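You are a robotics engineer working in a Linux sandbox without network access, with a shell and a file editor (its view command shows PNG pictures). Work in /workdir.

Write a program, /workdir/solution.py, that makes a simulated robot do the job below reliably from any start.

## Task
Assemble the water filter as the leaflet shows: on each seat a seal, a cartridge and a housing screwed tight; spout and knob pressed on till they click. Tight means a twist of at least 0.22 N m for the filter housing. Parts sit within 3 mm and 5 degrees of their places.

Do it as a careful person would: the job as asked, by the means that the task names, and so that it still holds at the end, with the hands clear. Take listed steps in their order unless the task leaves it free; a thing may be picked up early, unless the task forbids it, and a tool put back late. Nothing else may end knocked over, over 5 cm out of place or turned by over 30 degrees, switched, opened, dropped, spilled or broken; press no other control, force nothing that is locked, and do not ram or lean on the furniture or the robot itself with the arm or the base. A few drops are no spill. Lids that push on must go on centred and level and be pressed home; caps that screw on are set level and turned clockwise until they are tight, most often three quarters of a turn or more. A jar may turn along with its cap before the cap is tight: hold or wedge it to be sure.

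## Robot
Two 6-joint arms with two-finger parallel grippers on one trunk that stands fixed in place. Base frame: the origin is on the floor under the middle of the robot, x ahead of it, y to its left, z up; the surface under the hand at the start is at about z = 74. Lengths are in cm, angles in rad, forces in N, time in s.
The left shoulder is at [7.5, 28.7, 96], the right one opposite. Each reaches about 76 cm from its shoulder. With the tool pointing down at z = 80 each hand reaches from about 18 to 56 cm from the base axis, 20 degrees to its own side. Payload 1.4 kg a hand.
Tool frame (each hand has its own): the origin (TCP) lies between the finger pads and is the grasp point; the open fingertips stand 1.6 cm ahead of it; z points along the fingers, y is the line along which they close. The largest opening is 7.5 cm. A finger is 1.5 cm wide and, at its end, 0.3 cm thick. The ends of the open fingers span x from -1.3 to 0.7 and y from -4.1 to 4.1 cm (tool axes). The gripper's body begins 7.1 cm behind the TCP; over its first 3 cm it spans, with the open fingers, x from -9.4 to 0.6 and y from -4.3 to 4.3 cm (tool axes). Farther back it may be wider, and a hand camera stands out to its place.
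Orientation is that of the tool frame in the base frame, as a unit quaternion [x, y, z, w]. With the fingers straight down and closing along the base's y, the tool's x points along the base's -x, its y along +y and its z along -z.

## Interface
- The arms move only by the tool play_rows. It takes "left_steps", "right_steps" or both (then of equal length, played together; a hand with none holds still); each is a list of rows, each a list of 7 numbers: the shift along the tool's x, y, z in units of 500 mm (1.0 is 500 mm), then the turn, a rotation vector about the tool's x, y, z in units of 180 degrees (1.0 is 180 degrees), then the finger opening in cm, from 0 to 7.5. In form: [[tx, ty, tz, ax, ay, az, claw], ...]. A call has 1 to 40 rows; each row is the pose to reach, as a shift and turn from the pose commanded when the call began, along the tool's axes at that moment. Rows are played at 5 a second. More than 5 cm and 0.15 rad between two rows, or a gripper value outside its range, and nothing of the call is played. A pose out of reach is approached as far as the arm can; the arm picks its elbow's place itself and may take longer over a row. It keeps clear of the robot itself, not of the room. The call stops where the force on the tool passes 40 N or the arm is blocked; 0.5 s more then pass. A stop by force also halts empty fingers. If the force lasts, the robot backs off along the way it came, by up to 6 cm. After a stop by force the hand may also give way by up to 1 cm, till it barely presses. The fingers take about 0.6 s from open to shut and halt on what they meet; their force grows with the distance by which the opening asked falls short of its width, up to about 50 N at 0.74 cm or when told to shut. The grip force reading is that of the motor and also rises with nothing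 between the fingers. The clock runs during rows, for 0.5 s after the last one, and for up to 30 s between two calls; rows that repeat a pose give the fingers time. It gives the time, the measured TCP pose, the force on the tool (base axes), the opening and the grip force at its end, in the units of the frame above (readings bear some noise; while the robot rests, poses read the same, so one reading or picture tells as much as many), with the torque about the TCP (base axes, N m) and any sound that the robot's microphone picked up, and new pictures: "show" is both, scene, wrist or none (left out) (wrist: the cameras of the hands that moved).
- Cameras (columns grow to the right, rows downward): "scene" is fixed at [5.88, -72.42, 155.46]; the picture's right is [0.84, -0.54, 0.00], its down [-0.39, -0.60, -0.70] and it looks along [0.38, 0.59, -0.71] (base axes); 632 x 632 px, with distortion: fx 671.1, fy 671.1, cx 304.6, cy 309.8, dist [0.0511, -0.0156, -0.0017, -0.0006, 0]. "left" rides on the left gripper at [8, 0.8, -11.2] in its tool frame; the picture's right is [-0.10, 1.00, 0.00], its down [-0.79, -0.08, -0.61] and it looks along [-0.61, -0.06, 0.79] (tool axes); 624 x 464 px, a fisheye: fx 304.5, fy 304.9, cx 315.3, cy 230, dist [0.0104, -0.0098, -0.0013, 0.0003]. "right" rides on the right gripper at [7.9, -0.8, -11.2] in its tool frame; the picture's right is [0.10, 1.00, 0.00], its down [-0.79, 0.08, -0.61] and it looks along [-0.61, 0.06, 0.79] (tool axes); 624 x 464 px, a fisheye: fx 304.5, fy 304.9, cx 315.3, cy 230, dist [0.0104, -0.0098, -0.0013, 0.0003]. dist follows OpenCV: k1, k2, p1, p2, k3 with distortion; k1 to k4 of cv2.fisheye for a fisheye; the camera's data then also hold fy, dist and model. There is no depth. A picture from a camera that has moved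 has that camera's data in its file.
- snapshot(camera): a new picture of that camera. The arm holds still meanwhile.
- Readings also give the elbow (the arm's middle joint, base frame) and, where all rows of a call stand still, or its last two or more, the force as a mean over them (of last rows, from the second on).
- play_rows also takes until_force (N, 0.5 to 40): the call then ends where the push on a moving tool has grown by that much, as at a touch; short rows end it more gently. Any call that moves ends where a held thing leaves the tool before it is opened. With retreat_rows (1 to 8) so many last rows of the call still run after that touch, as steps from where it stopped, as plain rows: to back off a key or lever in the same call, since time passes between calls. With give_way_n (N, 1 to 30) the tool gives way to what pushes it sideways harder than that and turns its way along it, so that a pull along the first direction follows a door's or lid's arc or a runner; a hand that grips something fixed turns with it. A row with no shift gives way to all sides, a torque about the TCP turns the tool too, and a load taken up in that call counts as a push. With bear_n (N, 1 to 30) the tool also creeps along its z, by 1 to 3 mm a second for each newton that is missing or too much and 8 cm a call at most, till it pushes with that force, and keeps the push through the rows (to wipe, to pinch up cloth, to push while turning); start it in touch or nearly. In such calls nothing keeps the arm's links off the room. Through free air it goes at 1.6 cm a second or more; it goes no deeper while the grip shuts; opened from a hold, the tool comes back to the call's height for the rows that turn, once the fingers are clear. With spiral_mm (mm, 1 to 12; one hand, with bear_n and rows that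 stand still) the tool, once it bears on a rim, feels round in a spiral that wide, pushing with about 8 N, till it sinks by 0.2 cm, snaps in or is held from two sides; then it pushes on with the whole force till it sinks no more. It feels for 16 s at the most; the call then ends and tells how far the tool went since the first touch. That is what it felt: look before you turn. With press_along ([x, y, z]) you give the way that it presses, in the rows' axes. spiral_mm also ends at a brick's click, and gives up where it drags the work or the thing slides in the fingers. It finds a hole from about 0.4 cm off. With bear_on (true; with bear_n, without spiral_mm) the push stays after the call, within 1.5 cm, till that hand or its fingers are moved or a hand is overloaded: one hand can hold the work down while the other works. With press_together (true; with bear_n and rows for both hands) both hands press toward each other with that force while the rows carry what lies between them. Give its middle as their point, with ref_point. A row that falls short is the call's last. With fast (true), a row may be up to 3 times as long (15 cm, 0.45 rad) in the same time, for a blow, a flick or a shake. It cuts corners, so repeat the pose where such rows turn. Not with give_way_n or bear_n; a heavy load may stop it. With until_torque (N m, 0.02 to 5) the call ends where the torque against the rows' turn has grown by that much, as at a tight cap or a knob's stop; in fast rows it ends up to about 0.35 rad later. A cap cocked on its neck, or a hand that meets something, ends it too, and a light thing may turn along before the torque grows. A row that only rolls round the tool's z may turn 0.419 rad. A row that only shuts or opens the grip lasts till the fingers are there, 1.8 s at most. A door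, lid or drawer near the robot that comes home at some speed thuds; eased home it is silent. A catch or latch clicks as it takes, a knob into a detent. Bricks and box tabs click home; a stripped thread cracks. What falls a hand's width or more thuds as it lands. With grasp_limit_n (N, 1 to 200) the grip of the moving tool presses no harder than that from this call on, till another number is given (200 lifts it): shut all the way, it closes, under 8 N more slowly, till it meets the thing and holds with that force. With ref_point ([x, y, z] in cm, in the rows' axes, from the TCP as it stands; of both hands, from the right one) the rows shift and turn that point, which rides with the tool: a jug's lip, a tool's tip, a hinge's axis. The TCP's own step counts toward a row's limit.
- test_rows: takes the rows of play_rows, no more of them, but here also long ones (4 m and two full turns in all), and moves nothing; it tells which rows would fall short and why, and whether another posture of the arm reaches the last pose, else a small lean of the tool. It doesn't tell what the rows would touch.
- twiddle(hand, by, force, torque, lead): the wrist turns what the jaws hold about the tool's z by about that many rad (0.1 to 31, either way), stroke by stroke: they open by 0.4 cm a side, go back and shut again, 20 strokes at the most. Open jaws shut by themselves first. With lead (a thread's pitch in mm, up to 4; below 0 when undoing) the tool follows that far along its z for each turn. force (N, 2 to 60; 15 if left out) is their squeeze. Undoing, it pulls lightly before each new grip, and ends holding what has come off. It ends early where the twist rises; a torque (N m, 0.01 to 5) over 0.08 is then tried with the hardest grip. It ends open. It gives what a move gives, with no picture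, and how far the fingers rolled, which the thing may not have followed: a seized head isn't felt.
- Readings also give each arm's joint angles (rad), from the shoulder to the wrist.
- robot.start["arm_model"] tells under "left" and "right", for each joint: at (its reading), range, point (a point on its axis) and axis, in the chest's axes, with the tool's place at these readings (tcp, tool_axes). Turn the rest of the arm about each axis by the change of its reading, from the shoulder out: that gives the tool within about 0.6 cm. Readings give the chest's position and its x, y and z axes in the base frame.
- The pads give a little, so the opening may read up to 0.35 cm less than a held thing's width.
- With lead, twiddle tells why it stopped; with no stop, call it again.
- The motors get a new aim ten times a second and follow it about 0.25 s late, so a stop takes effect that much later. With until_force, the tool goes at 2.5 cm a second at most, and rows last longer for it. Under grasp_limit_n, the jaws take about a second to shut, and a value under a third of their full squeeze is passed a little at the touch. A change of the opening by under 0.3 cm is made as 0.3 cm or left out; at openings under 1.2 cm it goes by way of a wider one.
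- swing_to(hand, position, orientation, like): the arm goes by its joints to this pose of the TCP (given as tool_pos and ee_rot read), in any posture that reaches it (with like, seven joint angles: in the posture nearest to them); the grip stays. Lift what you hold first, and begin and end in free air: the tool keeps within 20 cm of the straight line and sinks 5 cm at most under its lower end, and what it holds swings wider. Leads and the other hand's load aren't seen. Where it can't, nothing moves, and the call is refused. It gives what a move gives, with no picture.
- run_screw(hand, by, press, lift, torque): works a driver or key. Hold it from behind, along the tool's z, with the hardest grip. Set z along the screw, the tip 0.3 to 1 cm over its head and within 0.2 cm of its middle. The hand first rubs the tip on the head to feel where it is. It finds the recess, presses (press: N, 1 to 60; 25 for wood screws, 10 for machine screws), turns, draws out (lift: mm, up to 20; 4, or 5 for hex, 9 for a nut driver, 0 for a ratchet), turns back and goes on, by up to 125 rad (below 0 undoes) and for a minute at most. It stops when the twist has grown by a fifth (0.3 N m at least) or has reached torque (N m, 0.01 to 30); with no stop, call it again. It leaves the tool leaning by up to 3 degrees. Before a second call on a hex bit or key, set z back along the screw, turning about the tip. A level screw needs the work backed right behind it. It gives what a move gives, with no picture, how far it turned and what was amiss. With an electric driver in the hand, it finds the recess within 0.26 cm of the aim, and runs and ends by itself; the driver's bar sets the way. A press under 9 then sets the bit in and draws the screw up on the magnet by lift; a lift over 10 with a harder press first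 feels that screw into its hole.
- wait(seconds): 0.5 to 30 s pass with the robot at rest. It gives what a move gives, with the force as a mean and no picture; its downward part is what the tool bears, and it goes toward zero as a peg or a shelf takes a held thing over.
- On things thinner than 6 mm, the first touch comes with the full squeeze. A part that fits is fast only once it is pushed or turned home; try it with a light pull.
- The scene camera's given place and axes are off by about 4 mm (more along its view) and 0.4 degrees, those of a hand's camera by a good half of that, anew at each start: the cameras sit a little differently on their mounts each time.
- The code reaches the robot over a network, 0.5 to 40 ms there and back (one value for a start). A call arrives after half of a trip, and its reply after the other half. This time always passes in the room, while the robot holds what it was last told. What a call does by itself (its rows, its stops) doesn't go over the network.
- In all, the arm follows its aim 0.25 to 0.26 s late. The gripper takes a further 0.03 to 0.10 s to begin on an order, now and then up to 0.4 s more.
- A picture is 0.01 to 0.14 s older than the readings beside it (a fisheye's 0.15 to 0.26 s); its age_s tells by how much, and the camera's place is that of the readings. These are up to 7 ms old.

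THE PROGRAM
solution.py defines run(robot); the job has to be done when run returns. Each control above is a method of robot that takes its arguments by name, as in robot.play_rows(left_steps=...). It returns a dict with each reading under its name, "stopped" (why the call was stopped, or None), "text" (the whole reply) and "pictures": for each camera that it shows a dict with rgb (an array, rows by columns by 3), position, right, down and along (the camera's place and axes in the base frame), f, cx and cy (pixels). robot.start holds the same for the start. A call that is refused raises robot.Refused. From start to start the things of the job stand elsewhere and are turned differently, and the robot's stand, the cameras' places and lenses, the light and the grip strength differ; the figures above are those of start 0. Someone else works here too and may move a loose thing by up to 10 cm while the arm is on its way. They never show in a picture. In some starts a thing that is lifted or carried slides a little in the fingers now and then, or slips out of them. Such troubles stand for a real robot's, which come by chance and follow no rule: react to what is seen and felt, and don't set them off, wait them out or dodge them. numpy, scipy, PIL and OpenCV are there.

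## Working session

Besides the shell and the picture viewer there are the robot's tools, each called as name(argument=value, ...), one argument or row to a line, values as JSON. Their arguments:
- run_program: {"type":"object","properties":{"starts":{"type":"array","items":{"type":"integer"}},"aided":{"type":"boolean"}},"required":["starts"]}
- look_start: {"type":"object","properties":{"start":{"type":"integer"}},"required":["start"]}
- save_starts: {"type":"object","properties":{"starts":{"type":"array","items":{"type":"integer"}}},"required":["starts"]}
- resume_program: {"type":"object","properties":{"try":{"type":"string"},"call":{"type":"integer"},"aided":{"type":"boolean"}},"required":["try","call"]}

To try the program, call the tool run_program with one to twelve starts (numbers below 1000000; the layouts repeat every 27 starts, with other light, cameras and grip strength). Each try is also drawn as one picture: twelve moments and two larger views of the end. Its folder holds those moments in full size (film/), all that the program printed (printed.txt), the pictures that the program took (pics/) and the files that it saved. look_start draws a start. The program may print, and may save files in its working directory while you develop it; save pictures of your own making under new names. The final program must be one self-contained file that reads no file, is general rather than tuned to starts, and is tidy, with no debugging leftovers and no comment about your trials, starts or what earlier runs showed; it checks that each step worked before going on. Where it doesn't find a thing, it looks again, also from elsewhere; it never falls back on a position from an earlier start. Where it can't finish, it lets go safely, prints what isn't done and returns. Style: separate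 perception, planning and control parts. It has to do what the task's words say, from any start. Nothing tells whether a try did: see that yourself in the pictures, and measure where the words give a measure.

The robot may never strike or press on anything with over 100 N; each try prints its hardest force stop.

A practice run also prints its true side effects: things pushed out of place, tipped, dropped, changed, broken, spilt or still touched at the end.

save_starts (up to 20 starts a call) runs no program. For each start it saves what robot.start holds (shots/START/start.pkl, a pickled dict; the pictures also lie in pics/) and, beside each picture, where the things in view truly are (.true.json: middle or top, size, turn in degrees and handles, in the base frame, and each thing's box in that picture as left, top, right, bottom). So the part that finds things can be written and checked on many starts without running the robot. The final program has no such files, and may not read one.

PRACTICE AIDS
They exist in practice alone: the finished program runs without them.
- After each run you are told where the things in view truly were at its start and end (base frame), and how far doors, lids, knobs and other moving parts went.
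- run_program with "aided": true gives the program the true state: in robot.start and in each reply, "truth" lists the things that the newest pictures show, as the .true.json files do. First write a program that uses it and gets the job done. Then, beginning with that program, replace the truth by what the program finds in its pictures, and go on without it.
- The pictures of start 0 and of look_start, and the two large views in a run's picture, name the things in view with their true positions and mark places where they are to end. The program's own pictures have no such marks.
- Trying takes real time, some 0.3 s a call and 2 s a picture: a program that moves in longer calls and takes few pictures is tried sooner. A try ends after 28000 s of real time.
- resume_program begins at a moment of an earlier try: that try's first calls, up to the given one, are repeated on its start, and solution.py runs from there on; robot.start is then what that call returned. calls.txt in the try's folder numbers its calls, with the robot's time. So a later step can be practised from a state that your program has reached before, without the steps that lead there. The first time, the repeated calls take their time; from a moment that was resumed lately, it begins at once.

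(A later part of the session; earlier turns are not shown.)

```bash
cd /workdir && cat src/i_*.py src/j_*.py
```

```text
# ======================================================================================
# Control: handling the parts
# ======================================================================================

SEATED = 0.55                       # a part that stands no higher than this over its rest is on its site
RETRY_SHIFTS = 0.25 * np.array([0 * X, X, -X, Y, -Y])
TIGHT = 0.5                         # N m: over twice what is asked, and half of what drags the base along
PRESS_FORCES = (22, 28, 34)


def take_hold(arm, tool, width, squeeze):
    """Goes in from before a part and grips it; comes out again if that fails."""
    arm.open_width = arm.opening
    try:
        arm.reach(backed(tool, STANDOFF - 1), tool)
        arm.shut(width, squeeze)
    except Mishap:
        let_go(arm)
        raise


def let_go(arm):
    arm.release()
    arm.withdraw(backed(arm.command))


def pick_up(rig, leg, view):
    """Takes a part that a view has just shown, after a last look from close by."""
    arm, thing, world = rig.arms[leg.side], leg.thing, rig.world
    grasp = inv(thing.pose) @ leg.take
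    seen = follow(world, view, thing)
    thing.pose = thing.pose if seen is None else seen
    view = rig.travel(arm, backed(thing.pose @ grasp))
    near = follow(world, view, thing)
    if near is None and (seen is None or share_in_view(view, thing, world.blockers(thing)) > 0.4):
        thing.state = LOST
        raise Mishap(f"the {thing.kind.name} is not where it was")
    if near is not None:
        before, thing.pose = thing.centre, near
        if norm(thing.centre - before) > 1.5:
            raise Mishap(f"the {thing.kind.name} has moved")
    take_hold(arm, thing.pose @ grasp, leg.width, thing.kind.squeeze)
    arm.load, arm.grip, thing.state = thing, inv(grasp), HELD
    arm.settle(arm.line(shifted(arm.command, leg.lift * Z), step=1.2), show="wrist")
    rig.look(arm)


def set_down(rig, arm, leg):
    """Leaves the held part on the table."""
    thing, place = arm.load, leg.leave @ arm.grip
    rig.travel(arm, shifted(leg.leave, LIFT * Z))
    tool = place @ inv(arm.grip)
    arm.play(arm.shaken(arm.line(shifted(tool, 1.5 * Z), shifted(tool, -0.35 * Z), step=0.7)))
    thing.pose, thing.state = place, LOOSE
    let_go(arm)


def base_nearby(rig, arm, base):
    """The filter base as the hand sees it from close by; an earlier sighting where too little of it shows."""
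    view = rig.look(arm)
    seen = sight_base(rig.world, view, base)
    if seen is None and share_in_view(view, rig.world.base, rig.world.blockers(rig.world.base)) < 0.4:
        return base
    if seen is None or gap(seen, base)[0] > 1.2:
        raise Mishap("the filter base has moved")
    return seen


def steer(rig, arm, base, goal):
    """Brings the held part by sight to a goal that is given for a pose of the base; gives that pose."""
    for _ in range(3):
        arm.reach(goal(base), show="wrist")
        base = base_nearby(rig, arm, base)
        if norm((arm.tool @ arm.grip - goal(base) @ arm.grip)[:3, 3]) < 0.22:
            break
    return base


def hook_seal(rig, arm, leg, base):
    """Hooks the held seal's far side over its neck and draws it in, so that it can drop."""
    def goal(pull, height, base):
        return hooking(leg.leave, arm.grip, leg.stop.site.pose(base, NECK_TOP), pull, height)

    rig.travel(arm, goal(-0.4, 2.4, base))
    base = steer(rig, arm, base_nearby(rig, arm, base), partial(goal, -0.4, 0.35))
    arm.play(arm.shaken(arm.line(goal(0.3, 0.03, base), step=0.2)))


def insert(rig, arm, leg, base):
    """Lowers the held part over its peg or neck till it rests."""
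    site = leg.stop.site

    def goal(height, base):
        return aligned(leg.leave, arm.grip, site.pose(base, height))

    rig.travel(arm, goal(site.entry + 1.5, base))
    base, above = base_nearby(rig, arm, base), site.entry + 0.5
    if site.kind is HOUSING:
        arm.reach(goal(above, base), goal(site.entry - 1.5, base))
        above = site.rest + 1.1
    for shift in RETRY_SHIFTS:
        base = steer(rig, arm, base, partial(goal, above))
        ends = [shifted(goal(height, base), shift) for height in (above - 0.2, site.rest - 0.3)]
        arm.play(arm.shaken(arm.line(*ends, step=0.4)), show="wrist")
        rig.look(arm)
        if (inv(base) @ arm.load.pose)[2, 3] < site.rest + SEATED:
            return
    raise Mishap(f"the {site.kind.name} does not go on")


def put_on(rig, arm, leg, base):
    """Leaves the held part on its site."""
    site, thing = leg.stop.site, arm.load
    try:
        (hook_seal if site.kind is SEAL else insert)(rig, arm, leg, base)
    except Mishap:
        rise = site.entry + 2 - (inv(base) @ arm.tool @ arm.grip)[2, 3]
        if rise > 0 and arm.holds:
            arm.withdraw(shifted(arm.tool, rise * Z))
        raise
    turn = heading((inv(base) @ thing.pose)[:3, 0])
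    thing.pose = site.pose(rig.world.base.pose, site.rest) @ pose(rz(turn))
    thing.state, site.thing = FITTED, thing
    let_go(arm)


def inspect(rig, arm, site, like=None, opening=None):
    """The pose of a site's part in the frame of the filter base, and that of the base as the hand sees it."""
    world, thing = rig.world, site.thing
    for view in rig.views(arm, thing.centre, thing, like, opening, distance=10):
        base = sight_base(world, view)
        if base is not None and (seated := fit_seated(world, view, site, base)) is not None:
            return seated, base
    thing.state, site.thing = LOST, None
    raise Mishap(f"the {thing.kind.name} is not on its site")


def take_back(rig, site, seated):
    """Counts a site's part as loose again."""
    thing, site.thing = site.thing, None
    thing.pose, thing.state = rig.world.base.pose @ seated, LOOSE
    raise Mishap(f"the {thing.kind.name} sits badly")


def confirm_seated(rig, arm, site, like=None, opening=None):
    """Makes sure that a part is down on its site, and notes how it is turned there."""
    seated, base = inspect(rig, arm, site, like, opening)
    if seated[2, 3] > site.rest + SEATED + 0.15 * (site.kind is HOUSING):
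        take_back(rig, site, seated)
    site.thing.pose = site.pose(rig.world.base.pose, seated[2, 3]) @ pose(rz(heading(seated[:3, 0])))
    return base


def settle_seal(rig, arm, site):
    """Sees to it that a seal lies flat round its neck; one that hangs is nudged till it drops."""
    for nudges in itertools.count():
        seated, base = inspect(rig, arm, site, opening=0 if nudges else None)
        offset, tilt = (seated[:3, 3] - site.spot) * [1, 1, 0], seated[:3, 2] * [1, 1, 0]
        if seated[2, 3] < site.rest + 0.3 and norm(offset) < 0.3 and norm(tilt) < 5 * DEG:
            return
        if nudges == 4:
            take_back(rig, site, seated)
        if arm.opening > 0:
            continue
        low_side = unit(base[:3, :3] @ (offset + 2 * tilt) * [1, 1, 0])
        price, (pushed, before, above) = plan_nudge(arm.model, site.pose(base, DECK)[:3, 3], low_side,
                                                    rig.world.solids(site.thing))
        if not np.isfinite(price):
            take_back(rig, site, seated)
        rig.travel(arm, above)
        arm.reach(before)
        arm.play(arm.shaken(arm.line(pushed, step=0.3)))
        arm.withdraw(shifted(arm.command, 4 * Z))


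def best_stroke(rig, thing, angle):
    strokes = [plan_stroke(model, thing, angle, rig.world.solids(thing)) for model in rig.models.values()]
    if not any(strokes):
        raise Mishap(f"neither hand can get at the {thing.kind.name}")
    return min(filter(None, strokes), key=lambda stroke: stroke.price)


def begin_stroke(rig, stroke, base, squeeze):
    """Grips a part on its site at the start of a stroke; gives the stroke's postures and the base's pose."""
    arm, tools = rig.arms[stroke.side], inv(rig.world.base.pose) @ stroke.tools
    rig.travel(arm, backed(base @ tools[0]))
    base = base_nearby(rig, arm, base)
    take_hold(arm, base @ tools[0], stroke.width, squeeze)
    return list(arm.model.solve(base @ tools)[0]), base


def turn_once(arm, path):
    """Turns the gripped housing through a stroke or till it is tight; gives the rest of the stroke."""
    stop = arm.play(path[1:] + path[-1:], may_stop=True, until_torque=0.3)
    if stop and "torque" not in stop:
        raise Mishap(f"the {arm.side} arm stopped: {stop}")
    rest = path[1 + np.argmin(norm(path - arm.joints)):] if stop else []
    while rest and arm.twist < TIGHT:
        arm.play([rest.pop(0)] * 2)
    return rest


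def screw_tight(rig, arm, site):
    """Turns a housing clockwise, stroke by stroke, till it is down on its seal and tight."""
    thing = site.thing
    stroke = best_stroke(rig, thing, -2 * np.pi)
    arm, squeeze = rig.arms[stroke.side], 30
    base = confirm_seated(rig, arm, site, stroke.tools[0], stroke.opening)
    path, _ = begin_stroke(rig, stroke, base, squeeze)
    try:
        for _ in range(int(9 * np.pi / stroke.angle) + 2):
            done = len(path) - len(turn_once(arm, path))
            if arm.twist >= TIGHT:
                break
            squeeze = min(squeeze + 4 * (arm.twist > 0.3), 42)
            arm.release()
            arm.settle(path[:done - 1][::-1])
            arm.shut(stroke.width, squeeze)
        else:
            raise Mishap("the housing does not get tight")
    finally:
        let_go(arm)
    if inspect(rig, arm, site)[0][2, 3] > HOUSING_HOME + 0.3:
        raise Mishap("the housing binds before it is home")


def press_home(rig, arm, site):
    """Presses the knob or the spout on till it clicks; the spout is swung to its place before that."""
    thing = site.thing
    for _ in range(8):
        stroke = best_stroke(rig, thing, swivel(rig.world, thing))
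        arm = rig.arms[stroke.side]
        base = confirm_seated(rig, arm, site, stroke.tools[0], stroke.opening)
        angle = swivel(rig.world, thing)
        stroke = plan_stroke(arm.model, thing, angle, rig.world.solids(thing))
        if stroke is None:
            continue
        path, base = begin_stroke(rig, stroke, base, 200)
        clicks = arm.clicks
        try:
            if angle:
                arm.play(arm.shaken(path[1:]))
                thing.pose = stroke.tools[-1] @ inv(stroke.tools[0]) @ thing.pose
            if abs(angle) < 12 * DEG and abs(swivel(rig.world, thing)) < 2 * DEG:
                for force in PRESS_FORCES:
                    arm.press(-force * base[:3, 2], site.pose(base, site.rest + 1)[:3, 3])
                    if arm.clicks > clicks:
                        return
                raise Mishap(f"the {thing.kind.name} does not click")
        finally:
            let_go(arm)
    raise Mishap(f"the {thing.kind.name} does not come round to its place")


# ======================================================================================
# The task
# ======================================================================================

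ATTEMPTS = 7
FINISHES = {SEAL: settle_seal, HOUSING: screw_tight, KNOB: press_home, SPOUT: press_home}


def choose_leg(rig, site):
    """The best way to bring any loose part of the right kind to a site."""
    world = rig.world
    for searched in (False, True):
        legs = [plan_leg(world, rig.models, thing, site) for thing in world.all(LOOSE, kind=site.kind)]
        if any(legs):
            return min(filter(None, legs), key=lambda leg: leg.price)
        if not searched and world.lacks(site.kind):
            rig.search(site.kind)
    raise Mishap(f"no {site.kind.name} was found within reach")


def fetch(rig, site):
    """Takes a part for a site in hand, after checking from above that all is still in its place."""
    leg = choose_leg(rig, site)
    for _ in range(4):
        arm, place = rig.arms[leg.side], leg.thing.centre
        view = next(rig.views(arm, place, leg.thing, backed(leg.take), leg.opening))
        if review(rig.world, view):
            leg = choose_leg(rig, site)
        if leg.side == arm.side and leg.opening == arm.opening and norm(leg.thing.centre - place) < 4:
            return pick_up(rig, leg, view)
    raise Mishap(f"the {site.kind.name} is not where it was")


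def deliver(rig, arm, site, direct):
    """Takes the held part to its site, or to a place on the table where it can be taken in a better way."""
    world, thing = rig.world, arm.load
    for _ in range(4):
        leg = site and plan_leg(world, rig.models, thing, site, arm.side, arm.grasp, direct)
        leg = leg or plan_rest(world, arm.model, thing, arm.grasp)
        grip, goal = arm.grip, leg.leave @ arm.grip
        for view in rig.views(arm, goal[:3, 3], like=leg.leave):
            changed = review(world, view)
            base = sight_base(world, view) if leg.stop.site else world.base.pose
            if base is not None:
                break
        else:
            raise Mishap("the filter base is not in sight")
        distance, angle = gap(grip, arm.grip)
        if not changed and distance < 0.6 and angle < 8 * DEG:
            leg.leave = goal @ inv(arm.grip)
            return put_on(rig, arm, leg, base) if leg.stop.site else set_down(rig, arm, leg)
    raise Mishap("things do not stay in their places")


def holder(rig):
    """The arm that holds a part, if any. A part that has slipped out is noted as lost."""
    for arm in rig.arms.values():
        if arm.load and arm.holds:
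            return arm
        if arm.load:
            arm.load.pose = arm.tool @ arm.grip
            arm.load.pose[2, 3], arm.load.state = TABLE, LOST
            arm.load = None
    return None


def fit(rig, site):
    """Fits one part and tells whether that worked."""
    failures = 0
    for attempt in range(ATTEMPTS):
        try:
            for _ in range(4):
                if site.thing is None:
                    if not holder(rig):
                        fetch(rig, site)
                        failures = 0
                    deliver(rig, holder(rig), site, direct=failures < 2)
            if site.thing is None:
                raise Mishap(f"the {site.kind.name} finds no way to its site")
            FINISHES.get(site.kind, confirm_seated)(rig, rig.busy, site)
            return True
        except Mishap as mishap:
            print(f"{site.name}, attempt {attempt + 1}: {mishap}")
            failures += 1
    return False


def empty_hands(rig):
    for _ in range(3):
        try:
            if arm := holder(rig):
                deliver(rig, arm, None, direct=False)
        except Mishap as mishap:
            print(f"setting a part aside: {mishap}")


def farthest_first(world, sites):
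    """Sites in such an order that no part is carried over those that have been fitted."""
    places = [thing.centre for thing in world.all(LOOSE) if any(thing.kind is site.kind for site in sites)]
    source = np.mean(places, 0) if places else world.base.centre
    return sorted(sites, key=lambda site: -norm(site.pose(world.base.pose, 0)[:3, 3] - source))


def assemble(rig, sites, done):
    """Follows the leaflet. The middle housing goes first, while there is room to turn it."""
    seals, cartridges, housings = sites[:3], sites[3:6], sites[6:9]
    for step in (seals, cartridges, housings[1:2], housings[::2], sites[9:10], sites[10:]):
        for site in farthest_first(rig.world, step):
            inside = [other for other in seals + cartridges if site in housings and (other.spot == site.spot).all()]
            if done.issuperset(inside) and fit(rig, site):
                done.add(site)
            empty_hands(rig)


def run(robot):
    rig, sites, done = Rig(robot), [Site(*row) for row in SITES], set()
    try:
        rig.survey()
        assemble(rig, sites, done)
        for arm in rig.arms.values():
            rig.park(arm)
    except Mishap as mishap:
        print(f"stopped: {mishap}")
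    missing = [site.name for site in sites if site not in done]
    print("Not done: " + ", ".join(missing) if missing else "The water filter is assembled.")
```

```bash
cd /workdir && cat dev/wrap.py dev/replay.py sec.sh dev/pic.py; cat build.sh; ls runs/027_start18 | grep -v png | head -40; grep -n "def " dev/an3.py
```

```text
# ---- development recorder and tracer (not part of the final program)
import pickle as _pk, time as _tm, os as _os, traceback as _tb
RESUME = None
np.set_printoptions(precision=2, suppress=True, linewidth=250)
_S = dict(n=0, depth=0, fits=[], truth=[], last=None, out=None, rig=None, sites=None, done=None, k=0)
def say(*a): print('%3d %s' % (_S['n'], ' ' * _S['depth']) + ' '.join(' '.join(str(x).split()).replace('[ ', '[').replace(' ]', ']') for x in a), file=_S['out'], flush=True)
class Recorder:
    def __init__(s, robot, start=None):
        s.robot = robot; s.Refused = robot.Refused; s.start = start or robot.start; s.live = 'offline' not in vars(type(robot))
        if s.live: s.f = open('calls.pkl', 'wb')
        s.save('start', {}, robot.start)
    def save(s, name, kw, r):
        if 'time' in r: _S['last'] = r
        if r.get('truth'): _S['truth'] = r['truth']
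        if not s.live: return
        q = dict(r); q['pictures'] = {c: {k: v for k, v in p.items() if k != 'rgb'} for c, p in (r.get('pictures') or {}).items()}
        for c, p in (r.get('pictures') or {}).items(): cv2.imwrite('c%03d_%s.png' % (_S['n'], c), p['rgb'][:, :, ::-1], [cv2.IMWRITE_PNG_COMPRESSION, 1])
        _pk.dump((name, kw, q), s.f); s.f.flush()
    def call(s, name, kw):
        r = getattr(s.robot, name)(**kw); _S['n'] += 1; s.save(name, kw, r)
        if r.get('stopped') or r.get('heard') or 'out of reach' in r['text']: say('!!', (r.get('stopped') or '')[:90], r.get('heard') or '', 'OUT OF REACH' * ('out of reach' in r['text']))
        return r
    def play_rows(s, **kw): return s.call('play_rows', kw)
    def snapshot(s, **kw): return s.call('snapshot', kw)
_TN = {'seal': 'sealing', 'housing': 'housing', 'spout': 'swivel', 'knob': 'knob', 'seal rest': 'rest', 'spout holder': 'holder', 'filter base': 'filter base'}
def _true(th):
    n = _TN.get(th.kind.name, th.kind.name.split()[0]); l = [t for t in _S['truth'] if n in t['name']]
    return min(l, key=lambda t: norm(np.array(t['centre']) - th.centre)) if l else None
def _tt(th, local=False):
    t = _true(th)
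    if not t: return ''
    b = [x for x in _S['truth'] if 'filter base' in x['name']]
    if local and b:
        B = pose(rz(b[0]['yaw'] * DEG), b[0]['centre'][:2] + [74.5]) @ pose(p=X)
        return '| T %s tilt %d yaw %d' % (apply(inv(B), t['centre']) - th.kind.centre[2] * Z, t['tilt'], wrap((t['yaw'] - b[0]['yaw']) * DEG) / DEG)
    return '| T %s tilt %d yaw %d' % (np.array(t['centre']), t['tilt'], t['yaw'])
def _lean(T): return 'lean%d' % np.degrees(np.arccos(-T[2, 2]))
def _sup(): return ' '.join('%.2f/%.2f' % f for f in _S['fits'][-3:])
def _hook(owner, name, before=None, after=None):
    f = owner[name] if isinstance(owner, dict) else getattr(owner, name)
    def g(*a, **k):
        if before: say(name, *before(*a, **k)); _S['depth'] += 1
        _S['fits'] = []; t = _tm.process_time()
        try: r = f(*a, **k)
        finally: _S['depth'] -= bool(before)
        t = _tm.process_time() - t
        if after:
            o = after(r, *a, **k)
            if o: say(name, *o, 'cpu%.0f' % t if t > 2 and not before else '')
        return r
    if isinstance(owner, dict): owner[name] = g
    else: setattr(owner, name, g)
_G = globals(); _fit_pose = fit_pose
def fit_pose(*a, **k):
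    r = _fit_pose(*a, **k); _S['fits'].append((r.support, r.in_view)); return r
def _leg(l): return ('none',) if not l else (l.side, '%.1f' % l.price, l.thing.centre, _lean(l.take) if l.take is not None else '', 'o%.1f' % l.opening, '->', 'site' if l.stop.site else l.leave[:3, 3], _lean(l.leave))
def _rel(world, base):
    a = _S['rig'].busy
    if not a.load or base is None: return ''
    H = inv(base) @ a.load.pose; return 'held at %s tilt %s %s' % (H[:3, 3], np.degrees(H[:2, 2]).round(), _tt(a.load, True))
_hook(_G, 'plan_leg', None, lambda r, *a, **k: _leg(r))
_hook(_G, 'plan_rest', None, lambda r, *a, **k: _leg(r))
_hook(_G, 'plan_stroke', None, lambda r, m, t, a, s: (m.side, 'want %d' % np.degrees(a)) + (('none',) if not r else ('%.1f' % r.price, _lean(r.tools[0]), '%d deg' % np.degrees(r.angle), r.opening)))
_hook(_G, 'follow', None, lambda r, w, v, t: (t.kind.name, 'NONE' if r is None else apply(r, t.kind.centre) - t.centre, _sup(), _tt(t) if r is None else '') if r is None or _S.get('picking') else None)
_hook(_G, 'sight_base', None, lambda r, w, v, k=None: ('NONE' if r is None else '%s %.1f' % ((r - (w.base.pose if k is None else k))[:3, 3], np.degrees(gap(r, w.base.pose if k is None else k)[1])), _sup(), _rel(w, r)))
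_hook(_G, 'fit_held', None, lambda r, w, v, t, g: ('KEPT' if r is g else '%s %.1f' % (apply(r, t.kind.centre) - apply(g, t.kind.centre), np.degrees(angle_between(r[:3, 2], g[:3, 2]))), _sup(), 'w%.2f' % _S['last'][v.side + '_opening']))
_hook(_G, 'fit_seated', None, lambda r, w, v, s, b: ('NONE' if r is None else '%s tilt %s yaw %d' % (r[:3, 3] - s.spot * [1, 1, 0], np.degrees(r[:2, 2]).round(), np.degrees(heading(r[:3, 0]))), _sup(), _tt(s.thing, True)))
_hook(_G, 'review', None, lambda r, w, v: ('CHANGED', [t.kind.name for t in w.all(LOST)]) if r else None)
_hook(World, 'add', None, lambda r, w, t: (t.kind.name, t.centre, _tt(t)))
_hook(_G, 'turn_once', None, lambda r, a, p: ('twist %.2f' % a.twist, 'rest', len(r), 'grip %.0f' % a.reading[a.side + '_grip_force'], 'lag', (a.tool - a.command)[:3, 3]))
_hook(Arm, 'shut', None, lambda r, a, w, s: ('w%.2f' % a.reading[a.side + '_opening'], 'of', w))
_hook(Arm, 'press', None, lambda r, a, f, p: ('%.0f N' % norm(f), 'clicks', a.clicks))
_hook(Rig, 'search', lambda r, k: (k.name,))
_pick = pick_up
def pick_up(*a):
    _S['picking'] = 1
    try: return _pick(*a)
    finally: _S['picking'] = 0
for _n in ('pick_up', 'set_down', 'put_on', 'begin_stroke'): _hook(_G, _n, lambda *a, **k: ('t%.0f' % _S['last']['time'],))
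_hook(_G, 'plan_nudge', None, lambda r, m, s, l, so: ('%.1f' % r[0], l, _lean(r[1][0])))
_init = Mishap.__init__
def _mishap(s, text): _init(s, text); say('MISHAP', text[:150])
Mishap.__init__ = _mishap
_KINDS = {k.name: k for k in (*INVENTORY, BASE)}
def _state():
    rig, T = _S['rig'], _S['rig'].world.things; ix = lambda t: None if t is None else T.index(t)
    return dict(call=_S['n'], things=[(t.kind.name, t.pose, t.state) for t in T], walls=[vars(w) for w in rig.world.walls], table=rig.world.table, gains=rig.eyes.gains,
                sites=[ix(s.thing) for s in _S['sites']], done=[s in _S['done'] for s in _S['sites']],
                arms={k: dict({n: getattr(a, n) for n in ('aim', 'opening', 'grip', 'held_width', 'open_width', 'clicks')}, load=ix(a.load), parameters=a.model.parameters, mount=a.model.mount,
                              reading={x: y for x, y in a.reading.items() if x != 'pictures'}) for k, a in rig.arms.items()})
def _restore(rig, sites, done, d):
    w = rig.world; w.things = [Thing(_KINDS[n], p, s) for n, p, s in d['things']]; w.base = w.things[0]; w.walls = [Solid(**x) for x in d['walls']]; w.table = d['table']; rig.eyes.gains = d['gains']
    for s, i, x in zip(sites, d['sites'], d['done']):
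        s.thing = None if i is None else w.things[i]
        if x: done.add(s)
    for k, a in rig.arms.items():
        x = dict(d['arms'][k]); a.model.set_parameters(x.pop('parameters')); a.model.mount = x.pop('mount'); i = x.pop('load'); a.load = None if i is None else w.things[i]; vars(a).update(x)
    _S['n'] = d['call']
def _keep():
    if not getattr(_S['rig'].robot, 'live', 0): return
    _pk.dump(_state(), open('s%03d.pkl' % _S['n'], 'wb'))
_fit = fit
def fit(rig, site):
    if site in _S['done']: return True
    _keep(); say('=====', site.name, 't%.0f' % _S['last']['time'], 'cpu%.0f' % _tm.process_time()); return _fit(rig, site)
def _finisher(f):
    def g(rig, arm, site): _keep(); say('--', f.__name__, 't%.0f' % _S['last']['time']); return f(rig, arm, site)
    return g
FINISHES = {k: _finisher(f) for k, f in FINISHES.items()}
_assemble = assemble
def assemble(rig, sites, done):
    _S.update(sites=sites, done=done)
    if RESUME: _restore(rig, sites, done, _pk.load(open('/workdir/runs/%s/s%03d.pkl' % RESUME, 'rb')))
    say('base', rig.world.base.pose[:3, 3], '%.1f' % np.degrees(heading(rig.world.base.pose[:3, 0])), [len(m.sightings) for m in rig.models.values()], 'lacks', [k.name for k in INVENTORY if rig.world.lacks(k)])
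    return _assemble(rig, sites, done)
_survey = Rig.survey
def _surv(rig):
    _S['rig'] = rig
    if not RESUME: _survey(rig)
Rig.survey = _surv
_run = run
def run(robot):
    _S['out'] = _S['out'] or open('out.txt', 'w'); start = None
    if RESUME:
        d = '/workdir/runs/' + RESUME[0]
        while not _os.path.exists(d + '/c000_scene.png') or _os.path.exists(d + '/from.txt'): d = '/workdir/runs/' + open(d + '/from.txt').read()
        start = _pk.load(open(d + '/calls.pkl', 'rb'))[2]; open('from.txt', 'w').write(RESUME[0]); _S['n'] = RESUME[1]
        for c, p in start['pictures'].items(): p['rgb'] = np.ascontiguousarray(cv2.imread(d + '/c000_%s.png' % c)[:, :, ::-1])
    try: _run(Recorder(robot, start))
    except Exception: say(_tb.format_exc()); raise
    say('end t%.0f cpu%.0f' % (_S['last']['time'], _tm.process_time()))
# replay.py RUN [FROM_STATE_CALL] [STOP_CALL]: runs the current sources on a recorded try's replies; exec-able (leaves rig, L, VIEWS)
exec(open('/workdir/dev/an3.py').read());exec(compile(open('/workdir/dev/wrap.py').read(),'wrap.py','exec'))
class Stopped(BaseException): pass
def replay(name,state=0,stop=10**6,out=sys.stdout):
    global RESUME,L,VIEWS
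    L=calls(name);d='/workdir/runs/'+name;first=int(open(d+'/out.txt').readline().split()[0]) if os.path.exists(d+'/from.txt') else 0
    for n,(_,_,r) in enumerate(L):
        for c,p in r['pictures'].items(): p['file']=d+'/c%03d_%s.png'%(n+first,c)
    L=[None]*first+L;state=state or first;VIEWS={}
    class R:
        offline=1;Refused=type('Refused',(Exception,),{});start=L[state][2]
        def go(s,name,kw):
            n=_S['n']+1
            if n>=len(L) or n>stop: raise Stopped()
            k=[x for x in kw if 'steps' in x]
            if L[n][0]!=name or k and (k[0] not in L[n][1] or np.shape(kw[k[0]])!=np.shape(L[n][1][k[0]]) or abs(np.subtract(kw[k[0]],L[n][1][k[0]])).max()>.02): print('diverged at',n);raise Stopped()
            return L[n][2]
        def play_rows(s,**kw): return s.go('play_rows',kw)
        def snapshot(s,**kw): return s.go('snapshot',kw)
    RESUME=(name,state) if state else None;_S.update(n=0,depth=0,out=out);os.makedirs('/tmp/fake',exist_ok=True);os.chdir('/tmp/fake')
    try: run(R())
    except Stopped: pass
    return _S['rig']
_view=Eyes.view
def _v(s,*a):
    v=_view(s,*a);VIEWS[_S['n']]=v;return v
Eyes.view=_v
if __name__=='__main__' and sys.argv[0].endswith('replay.py'): replay(sys.argv[1],*map(int,sys.argv[2:]))
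# sec.sh RUN FROM TO [width]: lines of a log between two call numbers
awk -v a=$2 -v b=$3 '$1>=a && $1<=b' runs/$1/out.txt | sed -E 's/ +/ /g' | cut -c1-${4:-160}
# pic.py RUN N N N ...: montage of recorded pictures (rotated upright)
import sys,cv2,glob,numpy as np
r=sys.argv[1];ims=[]
for n in sys.argv[2:]:
    if ':' in n: r,n=n.split(':')
    I=cv2.imread(glob.glob('/workdir/runs/%s/c%03d_*.png'%(r,int(n)))[0]);I=cv2.resize(I,(624,464));cv2.putText(I,n,(5,20),0,.7,(0,255,255),2);ims.append(I)
c=2 if len(ims) in(2,4) else min(3,len(ims))
while len(ims)%c: ims.append(ims[0]*0)
I=np.vstack([np.hstack(ims[i:i+c]) for i in range(0,len(ims),c)]);cv2.imwrite('/workdir/v/a.png',I if c<3 else cv2.resize(I,None,fx=.75,fy=.75,interpolation=cv2.INTER_AREA))
# sh build.sh [dev [RUN CALL]]: concatenates the sources; "dev" appends the recorder
cat src/*.py > solution.py
if [ "$1" = dev ]; then cat dev/wrap.py >> solution.py; fi
if [ -n "$2" ]; then echo "RESUME = ('$2', $3)" >> solution.py; fi
python3 -c "compile(open('solution.py').read(),'solution.py','exec')"; wc solution.py
calls.pkl
calls.txt
film
out.txt
pics
printed.txt
s012.pkl
s024.pkl
s056.pkl
s057.pkl
s070.pkl
s071.pkl
s090.pkl
s104.pkl
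s124.pkl
s149.pkl
s174.pkl
s185.pkl
s197.pkl
s213.pkl
s231.pkl
s246.pkl
s262.pkl
s279.pkl
s341.pkl
s353.pkl
s360.pkl
s382.pkl
solution.py
6:_s=open('/workdir/dev/an2.py').read();exec(_s[_s.index('def draw('):])
7:def calls(run,pics=True):
13:        def __missing__(s,k):
19:def truth_of(T,th):
22:def overlay(v,things,scale=1):
```

```bash
cd /workdir && sh sec.sh 027_start18 12 103 170
```

```text
 12 add housing [34.09 -17.89 76.58] | T [35. -17.6 76.8] tilt 90 yaw 134 
 12 add housing [49.23 -36.08 76.69] | T [50.3 -35.7 76.8] tilt 90 yaw -87 
 12 add housing [50.4 -13.26 76.69] | T [51.2 -13.2 76.8] tilt 90 yaw -69 
 12 add white cartridge [61.62 40.04 77.89] | T [62.4 40.3 77.8] tilt 0 yaw -88 
 12 add black cartridge [50.95 38.15 77.71] | T [51.6 38.3 77.8] tilt 0 yaw -169 
 12 add orange cartridge [49.66 46.33 77.8] | T [50.5 46.5 77.8] tilt 0 yaw -66 
 12 add knob [40.5 21.27 74.87] | T [41.1 21.4 74.9] tilt 0 yaw -85 
 12 add seal [38.85 13.81 75.71] | T [39.5 14. 75.8] tilt 0 yaw -90 
 12 add seal [38.85 5.36 75.86] | T [39.5 5.5 75.8] tilt 0 yaw -90 
 12 add seal [38.78 -3.03 75.8] | T [39.5 -3. 75.8] tilt 0 yaw -90 
 12 add spout [32.44 -27.38 74.82] | T [33.1 -27.1 74.4] tilt 90 yaw 32 
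 12 add seal rest [38.83 5.37 74.6] 
 12 add spout holder [60.62 -24.45 75.54] 
 12 base [63.75 5.16 74.5] -88.3 [3, 3] lacks []
 12 ===== seal on seat 1 t35 cpu11
 12 plan_leg left 0.5 [38.85 13.81 75.71] lean29 o1.3 -> site lean31 
 12 plan_leg left 0.5 [38.85 5.36 75.86] lean29 o1.3 -> site lean31 
 12 plan_leg left 0.5 [38.78 -3.03 75.8] lean29 o1.3 -> site lean31 
 14 sight_base [0.18 -0.34 0.01] 0.8 0.96/0.74 0.96/0.75 
 14 pick_up t51
 14 follow seal [0. -0.19 0.14] 1.00/1.00 
 15 follow seal [0.01 0.07 0.02] 0.97/1.00 
 17 shut w0.48 of 0.47 
 18 fit_held [-0.62 -0.05 0.21] 3.5 0.40/0.74 0.54/0.72 w0.48 
 18 plan_leg left 0.2 [38.52 13.09 79.98] lean30 o1.3 -> site lean32 
 19 fit_held [0.09 -0.07 -0.17] 1.0 0.89/0.70 w0.48 
 19 sight_base [0.03 -0. -0.11] 0.2 0.94/0.95 0.98/0.95 held at [-17.8 -3.7 13.17] tilt [-16. 10.] | T [-17.83 -3.41 12.95] tilt 19 yaw 81 
 19 sight_base [0.03 -0. -0.11] 0.2 0.94/0.95 0.98/0.95 held at [-17.8 -3.7 13.17] tilt [-16. 10.] | T [-17.83 -3.41 12.95] tilt 19 yaw 81 
 19 put_on t68
 20 fit_held [0.02 -0.01 -0.06] 0.6 0.85/0.70 w0.48 
 20 fit_held [0.01 -0. -0.02] 0.1 0.87/0.70 w0.48 
 20 sight_base [-0.04 -0.06 0.15] 0.1 0.91/0.90 held at [-11.84 0. 6.56] tilt [-11. 2.] | T [-11.9 0.28 6.35] tilt 11 yaw 81 
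 21 fit_held [-0.01 -0.01 0.03] 0.3 0.69/0.69 0.74/0.69 w0.48 
 21 sight_base [0.01 -0.02 -0.03] 0.1 0.90/0.88 held at [-11.85 0.16 4.99] tilt [-10. 1.] | T [-11.89 0.48 4.85] tilt 10 yaw 81 
 24 -- settle_seal t80
 25 sight_base [0.02 -0.04 -0.02] 0.3 0.95/1.00 0.97/0.92 
 25 fit_seated [-0.04 -0.01 3.79] tilt [-4. 12.] yaw 119 0.40/0.77 0.87/0.72 | T [-11.5 0.07 3.75] tilt 14 yaw 81 
 27 sight_base [0.03 -0.09 0.01] 0.2 0.95/1.00 0.99/0.92 
 27 fit_seated [-0.03 0.01 3.79] tilt [-4. 12.] yaw 134 0.40/0.77 0.94/0.72 | T [-11.5 0.07 3.75] tilt 14 yaw 81 
 27 plan_nudge 0.9 [0.91 0.41 -0.] lean52 
 32 sight_base [0.08 -0.13 -0.01] 0.3 0.93/0.94 0.97/0.88 
 32 fit_seated [-0.03 0.04 3.77] tilt [-4. 12.] yaw 134 0.44/0.72 0.88/0.76 | T [-11.5 0.07 3.75] tilt 14 yaw 81 
 32 plan_nudge 0.9 [0.93 0.36 -0.] lean52 
 37 sight_base [0.03 -0.17 -0.01] 0.3 0.94/0.94 0.98/0.88 
 37 fit_seated [-0.03 0.04 3.77] tilt [-4. 12.] yaw 134 0.42/0.67 0.87/0.76 | T [-11.5 0.07 3.75] tilt 14 yaw 81 
 37 plan_nudge 0.9 [0.92 0.4 -0.] lean52 
 42 sight_base [0.22 -0.17 0.05] 0.3 0.94/0.97 0.98/0.90 
 42 fit_seated [-0.04 0.03 3.78] tilt [-4. 12.] yaw 134 0.45/0.68 0.85/0.77 | T [-11.5 0.07 3.75] tilt 14 yaw 81 
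 42 MISHAP the seal sits badly
 42 plan_leg none 
 42 plan_leg left 0.5 [38.85 5.36 75.86] lean29 o1.3 -> site lean31 
 42 plan_leg left 0.5 [38.78 -3.03 75.8] lean29 o1.3 -> site lean31 
 44 pick_up t137
 44 follow seal [-0.02 -0.1 0.13] 0.95/1.00 
 45 follow seal [-0.14 -0.04 0.05] 0.85/1.00 
 47 shut w0.44 of 0.47 
 48 fit_held [-0.33 -0.15 0.06] 3.5 0.97/0.73 w0.44 
 48 plan_leg left 0.1 [39.1 5.03 80.17] lean30 o1.3 -> site lean35 
 49 fit_held [0.03 0.03 0.04] 2.6 0.91/0.74 w0.41 
 49 sight_base [0.08 -0.04 -0.05] 0.2 0.95/1.00 0.98/0.96 held at [-16.7 -3.72 14.2] tilt [6. 2.] | T [-16.53 -3.36 14.05] tilt 6 yaw -45 
 49 sight_base [0.08 -0.04 -0.05] 0.2 0.95/1.00 0.98/0.96 held at [-16.7 -3.72 14.2] tilt [6. 2.] | T [-16.53 -3.36 14.05] tilt 6 yaw -45 
 49 put_on t153
 50 fit_held [-0.08 0.06 0.16] 0.5 0.90/0.76 w0.41 
 50 fit_held [-0.01 0.01 0.02] 0.1 0.88/0.76 w0.41 
 50 sight_base [-0.06 -0.03 0.05] 0.1 0.90/0.83 held at [-11.92 0.38 6.26] tilt [-10. 4.] | T [-11.89 0.58 6.25] tilt 11 yaw -38 
 51 fit_held [0.06 -0.06 -0.13] 0.8 0.67/0.62 0.71/0.64 w0.41 
 51 sight_base [-0.04 -0.04 0.01] 0.0 0.88/0.85 held at [-11.95 -0.07 4.54] tilt [-9. 6.] | T [-11.9 0.18 4.45] tilt 11 yaw -38 
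 52 fit_held [0.02 -0.01 -0.04] 0.1 0.76/0.70 0.70/0.60 w0.41 
 52 sight_base [0. -0.01 0.03] 0.0 0.86/0.84 held at [-11.78 0.24 4.87] tilt [-10. 4.] | T [-11.79 0.58 4.75] tilt 11 yaw -38 
 53 fit_held [0.09 -0.06 -0.17] 0.9 0.69/0.69 0.67/0.66 w0.41 
 53 sight_base [-0. 0.03 -0.03] 0.1 0.85/0.85 held at [-12. -0. 4.67] tilt [-9. 5.] | T [-11.89 0.48 4.45] tilt 10 yaw -38 
 56 -- settle_seal t170
 57 sight_base [0.07 -0.04 -0.07] 0.2 0.93/0.99 0.97/0.92 
 57 fit_seated [-0.02 -0.13 3.11] tilt [-1. -0.] yaw 61 0.64/0.66 0.49/0.47 | T [-11.51 -0.13 3.05] tilt 0 yaw 81 
 57 ===== seal on seat 3 t173 cpu14
 57 plan_leg none 
 57 plan_leg right 0.8 [38.78 -3.03 75.8] lean44 o1.3 -> site lean45 
 60 pick_up t182
 60 follow seal [0.05 -0.08 0.14] 0.98/1.00 
 61 follow seal [-0.28 0.04 0.19] 0.76/1.00 
 63 shut w0.41 of 0.47 
 64 fit_held [-0. 0.07 0.26] 2.6 0.69/0.76 0.75/0.76 w0.41 
 64 plan_leg right 0.1 [38.65 -3.03 79.95] lean46 o1.3 -> site lean47 
 65 fit_held [-0.01 -0.03 0.01] 0.2 0.91/0.77 w0.41 
 65 sight_base [0.18 0.2 0.17] 0.4 0.93/0.61 0.95/0.60 held at [10.06 -2.57 14.23] tilt [-29. -11.] | T [9.82 -2.58 14.05] tilt 33 yaw 75 
 65 sight_base [0.18 0.2 0.17] 0.4 0.93/0.61 0.95/0.60 held at [10.06 -2.57 14.23] tilt [-29. -11.] | T [9.82 -2.58 14.05] tilt 33 yaw 75 
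 65 put_on t199
 66 fit_held [-0.04 0.03 0.06] 0.3 0.93/0.76 w0.41 
 66 fit_held [-0. -0. 0.] 0.0 0.93/0.76 w0.41 
 66 sight_base [-0.09 0.07 -0.08] 0.2 0.93/0.75 held at [6.48 0.4 6.76] tilt [8. 7.] | T [6.52 0.44 6.75] tilt 11 yaw 47 
 67 fit_held [0.09 0.07 -0.23] 0.9 0.71/0.67 0.43/0.50 w0.41 
 67 sight_base [-0.05 -0.01 0.04] 0.1 0.84/0.69 held at [6.48 0.15 4.47] tilt [7. 7.] | T [6.42 0.44 4.35] tilt 10 yaw 48 
 70 -- settle_seal t211
 71 sight_base [0.23 0.21 0.15] 0.2 0.94/1.00 0.95/0.90 
 71 fit_seated [-0.05 0. 3.04] tilt [0. -1.] yaw 133 0.89/0.69 0.87/0.70 | T [6.1 -0.15 3.05] tilt 0 yaw 47 
 71 ===== seal on seat 2 t215 cpu15
 71 plan_leg none 
 71 plan_leg none 
 71 MISHAP no seal was found within reach
 71 plan_leg none 
 71 plan_leg none 
 71 MISHAP no seal was found within reach
 71 plan_leg none 
 71 plan_leg none 
 71 MISHAP no seal was found within reach
 71 plan_leg none 
 71 plan_leg none 
 71 MISHAP no seal was found within reach
 71 plan_leg none 
 71 plan_leg none 
 71 MISHAP no seal was found within reach
 71 plan_leg none 
 71 plan_leg none 
 71 MISHAP no seal was found within reach
 71 plan_leg none 
 71 plan_leg none 
 71 MISHAP no seal was found within reach
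 71 ===== orange cartridge t215 cpu16
 71 plan_leg left 0.7 [49.66 46.33 77.8] lean52 o5.8 -> site lean52 
 74 pick_up t225
 74 follow orange cartridge [0.19 0.47 -0.21] 0.90/1.00 
 75 follow orange cartridge [-0.05 -0.09 0.13] 0.69/1.00 
 77 shut w3.70 of 3.7 
 78 fit_held [0.02 0.09 -0.3] 0.8 0.92/0.76 w3.70 
 78 plan_leg left 0.0 [49.42 46.36 81.33] lean50 o5.8 -> site lean51 
 79 fit_held [-0.02 0. 0.04] 0.1 0.92/0.76 w3.70 
 79 sight_base [-0.18 0.11 0.01] 0.5 0.99/0.87 0.98/0.77 held at [6.27 -9.76 13.76] tilt [-26. 18.] | T [4.5 -8.6 12.75] tilt 35 yaw -27 
 79 sight_base [-0.18 0.11 0.01] 0.5 0.99/0.87 0.98/0.77 held at [6.27 -9.76 13.76] tilt [-26. 18.] | T [4.5 -8.6 12.75] tilt 35 yaw -27 
 79 put_on t242
 80 fit_held [-0. -0. -0.02] 0.1 0.85/0.76 w3.70 
 80 fit_held [-0. -0. -0.] 0.0 0.85/0.76 w3.70 
 80 sight_base [0.04 -0.21 0.18] 0.3 0.98/0.29 held at [5.83 -0.13 7.6] tilt [0. 1.] | T [5.9 -0.04 7.45] tilt 2 yaw -63 
 81 fit_held [0.01 -0. -0.] 0.1 0.85/0.76 w3.70 
 81 sight_base [0. -0.01 0.] 0.1 0.91/0.32 held at [6.12 0.02 6.15] tilt [0. -0.] | T [6.21 0.15 5.95] tilt 1 yaw -63 
 82 fit_held [-0. -0. 0.01] 0.3 0.92/0.76 w3.70 
 82 sight_base [0.04 0.06 0.01] 0.1 0.90/0.32 held at [6.11 -0.13 6.64] tilt [0. 0.] | T [6.1 -0.05 6.45] tilt 2 yaw -63 
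 83 fit_held [0.11 0.01 -0.29] 0.6 0.73/0.76 0.69/0.76 w3.70 
 84 fit_held [0.01 -0. -0.02] 0.3 0.79/0.76 0.71/0.75 w3.70 
 84 sight_base [0. -0.01 -0.06] 0.1 0.93/0.32 held at [6.3 0.2 7.31] tilt [-0. -1.] | T [6.32 0.34 7.05] tilt 5 yaw -63 
 85 fit_held [-0. -0. 0.01] 0.1 0.81/0.78 w3.70 
 85 sight_base [-0.01 -0.07 0.03] 0.0 0.91/0.31 held at [6.1 0.05 6.08] tilt [0. -0.] | T [6.11 0.25 5.85] tilt 6 yaw -63 
 86 fit_held [-0.01 -0. 0.01] 0.7 0.72/0.78 0.75/0.75 w3.70 
 86 sight_base [0.01 0.03 0.] 0.0 0.93/0.31 held at [5.94 -0.15 6.64] tilt [1. 1.] | T [6.01 0.16 6.35] tilt 6 yaw -63 
 87 fit_held [0.01 0. -0.08] 0.8 0.69/0.76 0.67/0.75 w3.70 
 90 sight_base [-0.14 -0.11 0.03] 0.2 0.99/0.69 0.93/0.62 
 90 fit_seated [0.05 0.07 4.54] tilt [-1. -1.] yaw 0 0.97/1.00 0.99/1.00 | T [6.1 -0.05 4.65] tilt 0 yaw -65 
 90 ===== black cartridge t274 cpu18
 90 plan_leg left 0.6 [50.95 38.15 77.71] lean45 o5.8 -> site lean45 
 91 sight_base [0.2 0.06 -0.36] 0.4 0.93/0.84 0.95/0.77 
 91 pick_up t280
 91 follow black cartridge [-0. 0.44 0.08] 0.96/1.00 
 92 follow black cartridge [-0.03 -0.12 -0.06] 0.93/1.00 
 94 shut w3.70 of 3.7 
 95 fit_held [0.24 0.06 0.29] 0.4 0.93/0.79 w3.70 
 95 plan_leg left 0.0 [50.89 38.58 81.28] lean45 o5.8 -> site lean44 
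 96 fit_held [-0.01 0. 0.02] 0.0 0.93/0.79 w3.70 
 96 sight_base [0.05 -0.07 0.07] 0.5 0.97/0.70 0.95/0.57 held at [-8.12 -8.4 12.56] tilt [9. 12.] | T [-7.46 -7.28 12.35] tilt 15 yaw -51 
 96 sight_base [0.05 -0.07 0.07] 0.5 0.97/0.70 0.95/0.57 held at [-8.12 -8.4 12.56] tilt [9. 12.] | T [-7.46 -7.28 12.35] tilt 15 yaw -51 
 96 put_on t296
 97 fit_held [-0.14 -0.02 0.49] 6.6 0.73/0.82 0.88/0.84 w3.70 
 97 fit_held [0. -0.01 -0.01] 0.3 0.88/0.84 w3.70 
 97 sight_base [-0.07 -0.16 0.07] 0.2 0.97/0.41 held at [-2.72 -0.07 6.92] tilt [5. 5.] | T [-2.5 0.15 7.05] tilt 1 yaw -66 
 98 fit_held [-0.02 0. -0.02] 1.1 0.82/0.84 w3.70 
 98 sight_base [0.06 0.07 -0.07] 0.1 0.97/0.42 held at [-2.73 -0.09 7.09] tilt [1. 1.] | T [-2.81 -0.14 7.25] tilt 6 yaw -66 
 99 fit_held [0.01 -0. 0.01] 0.4 0.84/0.84 w3.70 
 99 sight_base [0.06 0.09 -0.01] 0.1 0.97/0.43 held at [-2.49 0.15 6.75] tilt [-1. -1.] | T [-2.7 -0.04 6.85] tilt 8 yaw -66 
100 fit_held [0.01 -0.01 0.01] 0.6 0.84/0.84 w3.70 
100 sight_base [-0.04 -0.06 0.04] 0.1 0.97/0.44 held at [-2.77 -0.08 6.34] tilt [-0. -0.] | T [-3.01 -0.23 6.55] tilt 7 yaw -66 
101 fit_held [0.02 0. -0.04] 0.4 0.80/0.82 w3.70 
```

```bash
cd /workdir && sh sec.sh 027_start1 12 140 150 | grep -v "plan_leg none" | uniq | awk '!/ follow |fit_held/ || /NONE|KEPT/' | head -90
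```

```text
 12 add housing [42.15 -36.49 76.76] | T [42.2 -37. 76.8] tilt 90 yaw -97 
 12 add housing [51.88 -40.66 76.69] | T [51.6 -41.1 76.8] tilt 90 yaw -91 
 12 add housing [38.3 -20.87 76.69] | T [38.4 -21.2 76.8] tilt 90 yaw 120 
 12 add white cartridge [44.21 19.71 77.88] | T [44.7 19.1 77.8] tilt 0 yaw -84 
 12 add black cartridge [60.29 35.6 77.72] | T [61. 34.9 77.8] tilt 0 yaw 63 
 12 add orange cartridge [52.6 36.46 77.58] | T [53.2 35.5 77.8] tilt 0 yaw -62 
 12 add knob [41.53 30.82 74.85] | T [42.2 30.3 74.9] tilt 0 yaw 116 
 12 add seal [35.25 9.17 75.94] | T [35.7 8.7 75.8] tilt 0 yaw -86 
 12 add seal [36.01 0.64 75.94] | T [36.3 0.2 75.8] tilt 0 yaw -86 
 12 add seal [36.7 -7.88 75.87] | T [36.9 -8.3 75.8] tilt 0 yaw -86 
 12 add spout [69.53 -16.95 74.84] | T [69.2 -17.2 75.] tilt 94 yaw 9 
 12 add seal rest [36. 0.61 74.59] 
 12 add spout holder [61.63 -33.57 75.6] | T [61.5 -34. 75.5] tilt 0 yaw -90 
 12 base [52.81 -3.57 74.5] -83.1 [5, 5] lacks []
 12 ===== seal on seat 3 t34 cpu11
 12 plan_leg right 0.1 [35.25 9.17 75.94] lean9 o1.3 -> site lean14 
 12 plan_leg right 0.1 [36.01 0.64 75.94] lean9 o1.3 -> site lean14 
 12 plan_leg right 0.1 [36.7 -7.88 75.87] lean9 o1.3 -> site lean14 
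 14 sight_base [0.02 0.37 -0.07] 1.1 0.97/0.67 0.96/0.69 
 14 pick_up t50
 17 shut w0.43 of 0.47 
 18 plan_leg right 0.1 [35.45 1.83 80.2] lean10 o1.3 -> site lean16 
 19 sight_base [-0.09 0.09 0.] 0.2 0.98/0.90 0.96/0.92 held at [10.37 -2.46 14.44] tilt [9. -4.] | T [10.52 -2.32 14.25] tilt 10 yaw -85 
 19 put_on t67
 20 sight_base [-0.11 0.09 0.01] 0.0 0.94/0.88 held at [6.63 0.07 6.67] tilt [11. -2.] | T [6.76 0.19 6.45] tilt 11 yaw -86 
 21 sight_base [0.01 0.02 0.01] 0.0 0.97/0.90 held at [6.45 0.09 4.63] tilt [10. -1.] | T [6.56 0.21 4.55] tilt 10 yaw -86 
 24 -- settle_seal t79
 25 sight_base [-0.1 0.09 0.03] 0.1 0.98/0.98 0.97/0.94 
 25 fit_seated [-0.06 -0.06 3.12] tilt [-0. -1.] yaw -14 0.76/0.77 0.43/1.00 | T [6.03 -0.04 3.05] tilt 0 yaw -80 
 25 ===== seal on seat 1 t81 cpu12
 25 plan_leg left 0.1 [35.25 9.17 75.94] lean10 o1.3 -> site lean14 
 25 plan_leg left 0.1 [36.7 -7.88 75.87] lean10 o1.3 -> site lean14 
 28 sight_base [-0.03 -0.51 0.25] 1.0 0.97/0.69 0.94/0.68 
 28 pick_up t91
 31 MISHAP the left hand missed its grip
 33 plan_leg left 0.1 [35.25 9.17 75.94] lean10 o1.3 -> site lean14 
 33 plan_leg left 0.1 [36.57 -8.25 76.21] lean9 o1.3 -> site lean14 
 34 pick_up t108
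 37 shut w0.32 of 0.47 
 38 plan_leg left 0.1 [36.86 -7.56 79.41] lean9 o1.3 -> site lean15 
 39 !! stopped in row 6 (left hand): the held thing left the tool; the commanded pose is now the 
 39 MISHAP the left arm stopped: stopped in row 6 (left hand): the held thing left the tool; the commanded pose is now the measured one
 39 plan_leg left 0.1 [35.25 9.17 75.94] lean10 o1.3 -> site lean14 
 41 sight_base [0.03 -0.48 0.41] 0.9 0.94/1.00 0.93/0.96 
 41 pick_up t128
 44 shut w0.51 of 0.47 
 45 plan_leg left 0.1 [34.71 8.12 80.] lean10 o1.3 -> site lean15 
 46 sight_base [-0.06 -0.08 0.06] 0.5 0.59/0.86 0.67/0.91 0.97/0.86 held at [-16.33 -0.3 14.33] tilt [-9. 4.] | T [-16.3 -0.2 14.05] tilt 10 yaw 67 
 46 add seal [37.45 -7.25 75.92] | T [37.7 -7.5 75.8] tilt 0 yaw -82 
 46 review CHANGED [] 
 46 sight_base [-0.06 -0.08 0.06] 0.5 0.59/0.86 0.67/0.91 0.97/0.86 held at [-16.33 -0.3 14.33] tilt [-9. 4.] | T [-16.3 -0.2 14.05] tilt 10 yaw 67 
 46 plan_leg left 0.1 [50.54 12.64 89.06] lean19 o1.3 -> site lean15 
 47 sight_base [-0.11 -0.14 0.05] 0.4 0.62/0.87 0.68/0.92 0.94/0.87 held at [-16.39 0.06 14.48] tilt [-9. 3.] | T [-16.37 0.11 14.15] tilt 10 yaw 67 
 47 put_on t147
 48 sight_base [-0.02 -0.04 0.06] 0.1 0.94/0.70 held at [-12. 0.16 6.2] tilt [-9. 7.] | T [-11.93 0.24 6.05] tilt 11 yaw 54 
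 49 sight_base [-0.03 -0.04 0.01] 0.1 0.97/0.71 held at [-11.9 0.3 4.61] tilt [-8. 7.] | T [-11.82 0.33 4.45] tilt 10 yaw 54 
 52 -- settle_seal t159
 53 sight_base [-0.02 -0.21 0.03] 0.5 0.93/0.88 0.97/0.79 
 53 fit_seated [0.03 -0.06 3.22] tilt [-1. -1.] yaw 150 0.73/0.81 0.42/1.00 | T [-11.37 -0.12 3.05] tilt 0 yaw 54 
 53 ===== seal on seat 2 t162 cpu14
 53 plan_leg right 0.3 [37.45 -7.25 75.92] lean20 o1.3 -> site lean22 
 55 sight_base [-0.12 0.08 0.08] 0.5 0.97/0.71 0.98/0.66 
 55 pick_up t170
 58 shut w0.49 of 0.47 
 59 plan_leg right 0.1 [37.86 -7.51 80.21] lean19 o1.3 -> site lean22 
 60 sight_base [-0.08 0.03 0.] 0.3 0.98/0.91 0.97/0.81 held at [4.22 -2.92 12.68] tilt [32. 9.] | T [4.45 -2.68 12.35] tilt 35 yaw 76 
 60 put_on t186
 61 sight_base [0.01 0.14 0.03] 0.2 0.90/0.66 held at [-2.03 0.07 6.9] tilt [10. 2.] | T [-1.97 0.3 6.65] tilt 10 yaw 96 
 62 sight_base [-0.02 0.09 -0.01] 0.2 0.82/0.64 held at [-2.29 -0.04 5.08] tilt [10. 2.] | T [-2.26 0.43 4.65] tilt 10 yaw 96 
 65 -- settle_seal t199
 66 sight_base [-0.16 0.12 0.04] 0.4 0.98/0.98 0.94/0.85 
 66 fit_seated [0.12 0.25 3.81] tilt [8. 13.] yaw 75 0.28/0.81 0.85/0.85 | T [-2.48 0.26 3.95] tilt 17 yaw 99 
 68 sight_base [-0.13 0.08 0.06] 0.3 0.98/0.98 0.97/0.84 
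 68 fit_seated [0.12 0.25 3.82] tilt [8. 13.] yaw 75 0.45/0.74 0.87/0.85 | T [-2.48 0.26 3.95] tilt 17 yaw 99 
 68 plan_nudge 0.6 [0.92 -0.39 -0.] lean29 
 73 sight_base [-0.11 0.21 0.03] 0.5 0.97/0.92 0.97/0.81 
 73 fit_seated [-1.01 0.94 3.06] tilt [5. 4.] yaw 135 0.39/0.76 0.60/0.65 | T [-2.48 0.26 3.95] tilt 17 yaw 99 
 73 plan_nudge 1.0 [0.71 0.7 0.] lean45 
 78 sight_base [-0.08 0.06 0.13] 0.4 0.96/1.00 0.98/0.85 
 78 fit_seated [0.17 0.24 3.76] tilt [9. 11.] yaw 60 0.33/0.76 0.86/0.72 | T [-2.49 0.16 3.85] tilt 16 yaw 98 
 78 plan_nudge 0.5 [0.86 -0.51 -0.] lean29 
 83 sight_base [-0.16 0.28 0.07] 0.6 0.93/0.70 0.92/0.60 
 83 fit_seated NONE 0.37/0.72 0.46/0.81 | T [-2.49 0.16 3.85] tilt 16 yaw 98 
 84 sight_base [-0.04 0.15 0.17] 0.4 0.97/0.89 0.95/0.77 
 84 fit_seated [0.1 0.31 3.68] tilt [8. 10.] yaw 90 0.42/0.82 0.81/0.84 | T [-2.49 0.16 3.85] tilt 16 yaw 98 
 84 MISHAP the seal sits badly
 84 MISHAP no seal was found within reach
 84 ===== orange cartridge t258 cpu17
 84 plan_leg left 0.6 [52.6 36.46 77.58] lean38 o5.8 -> site lean38 
 87 pick_up t269
```

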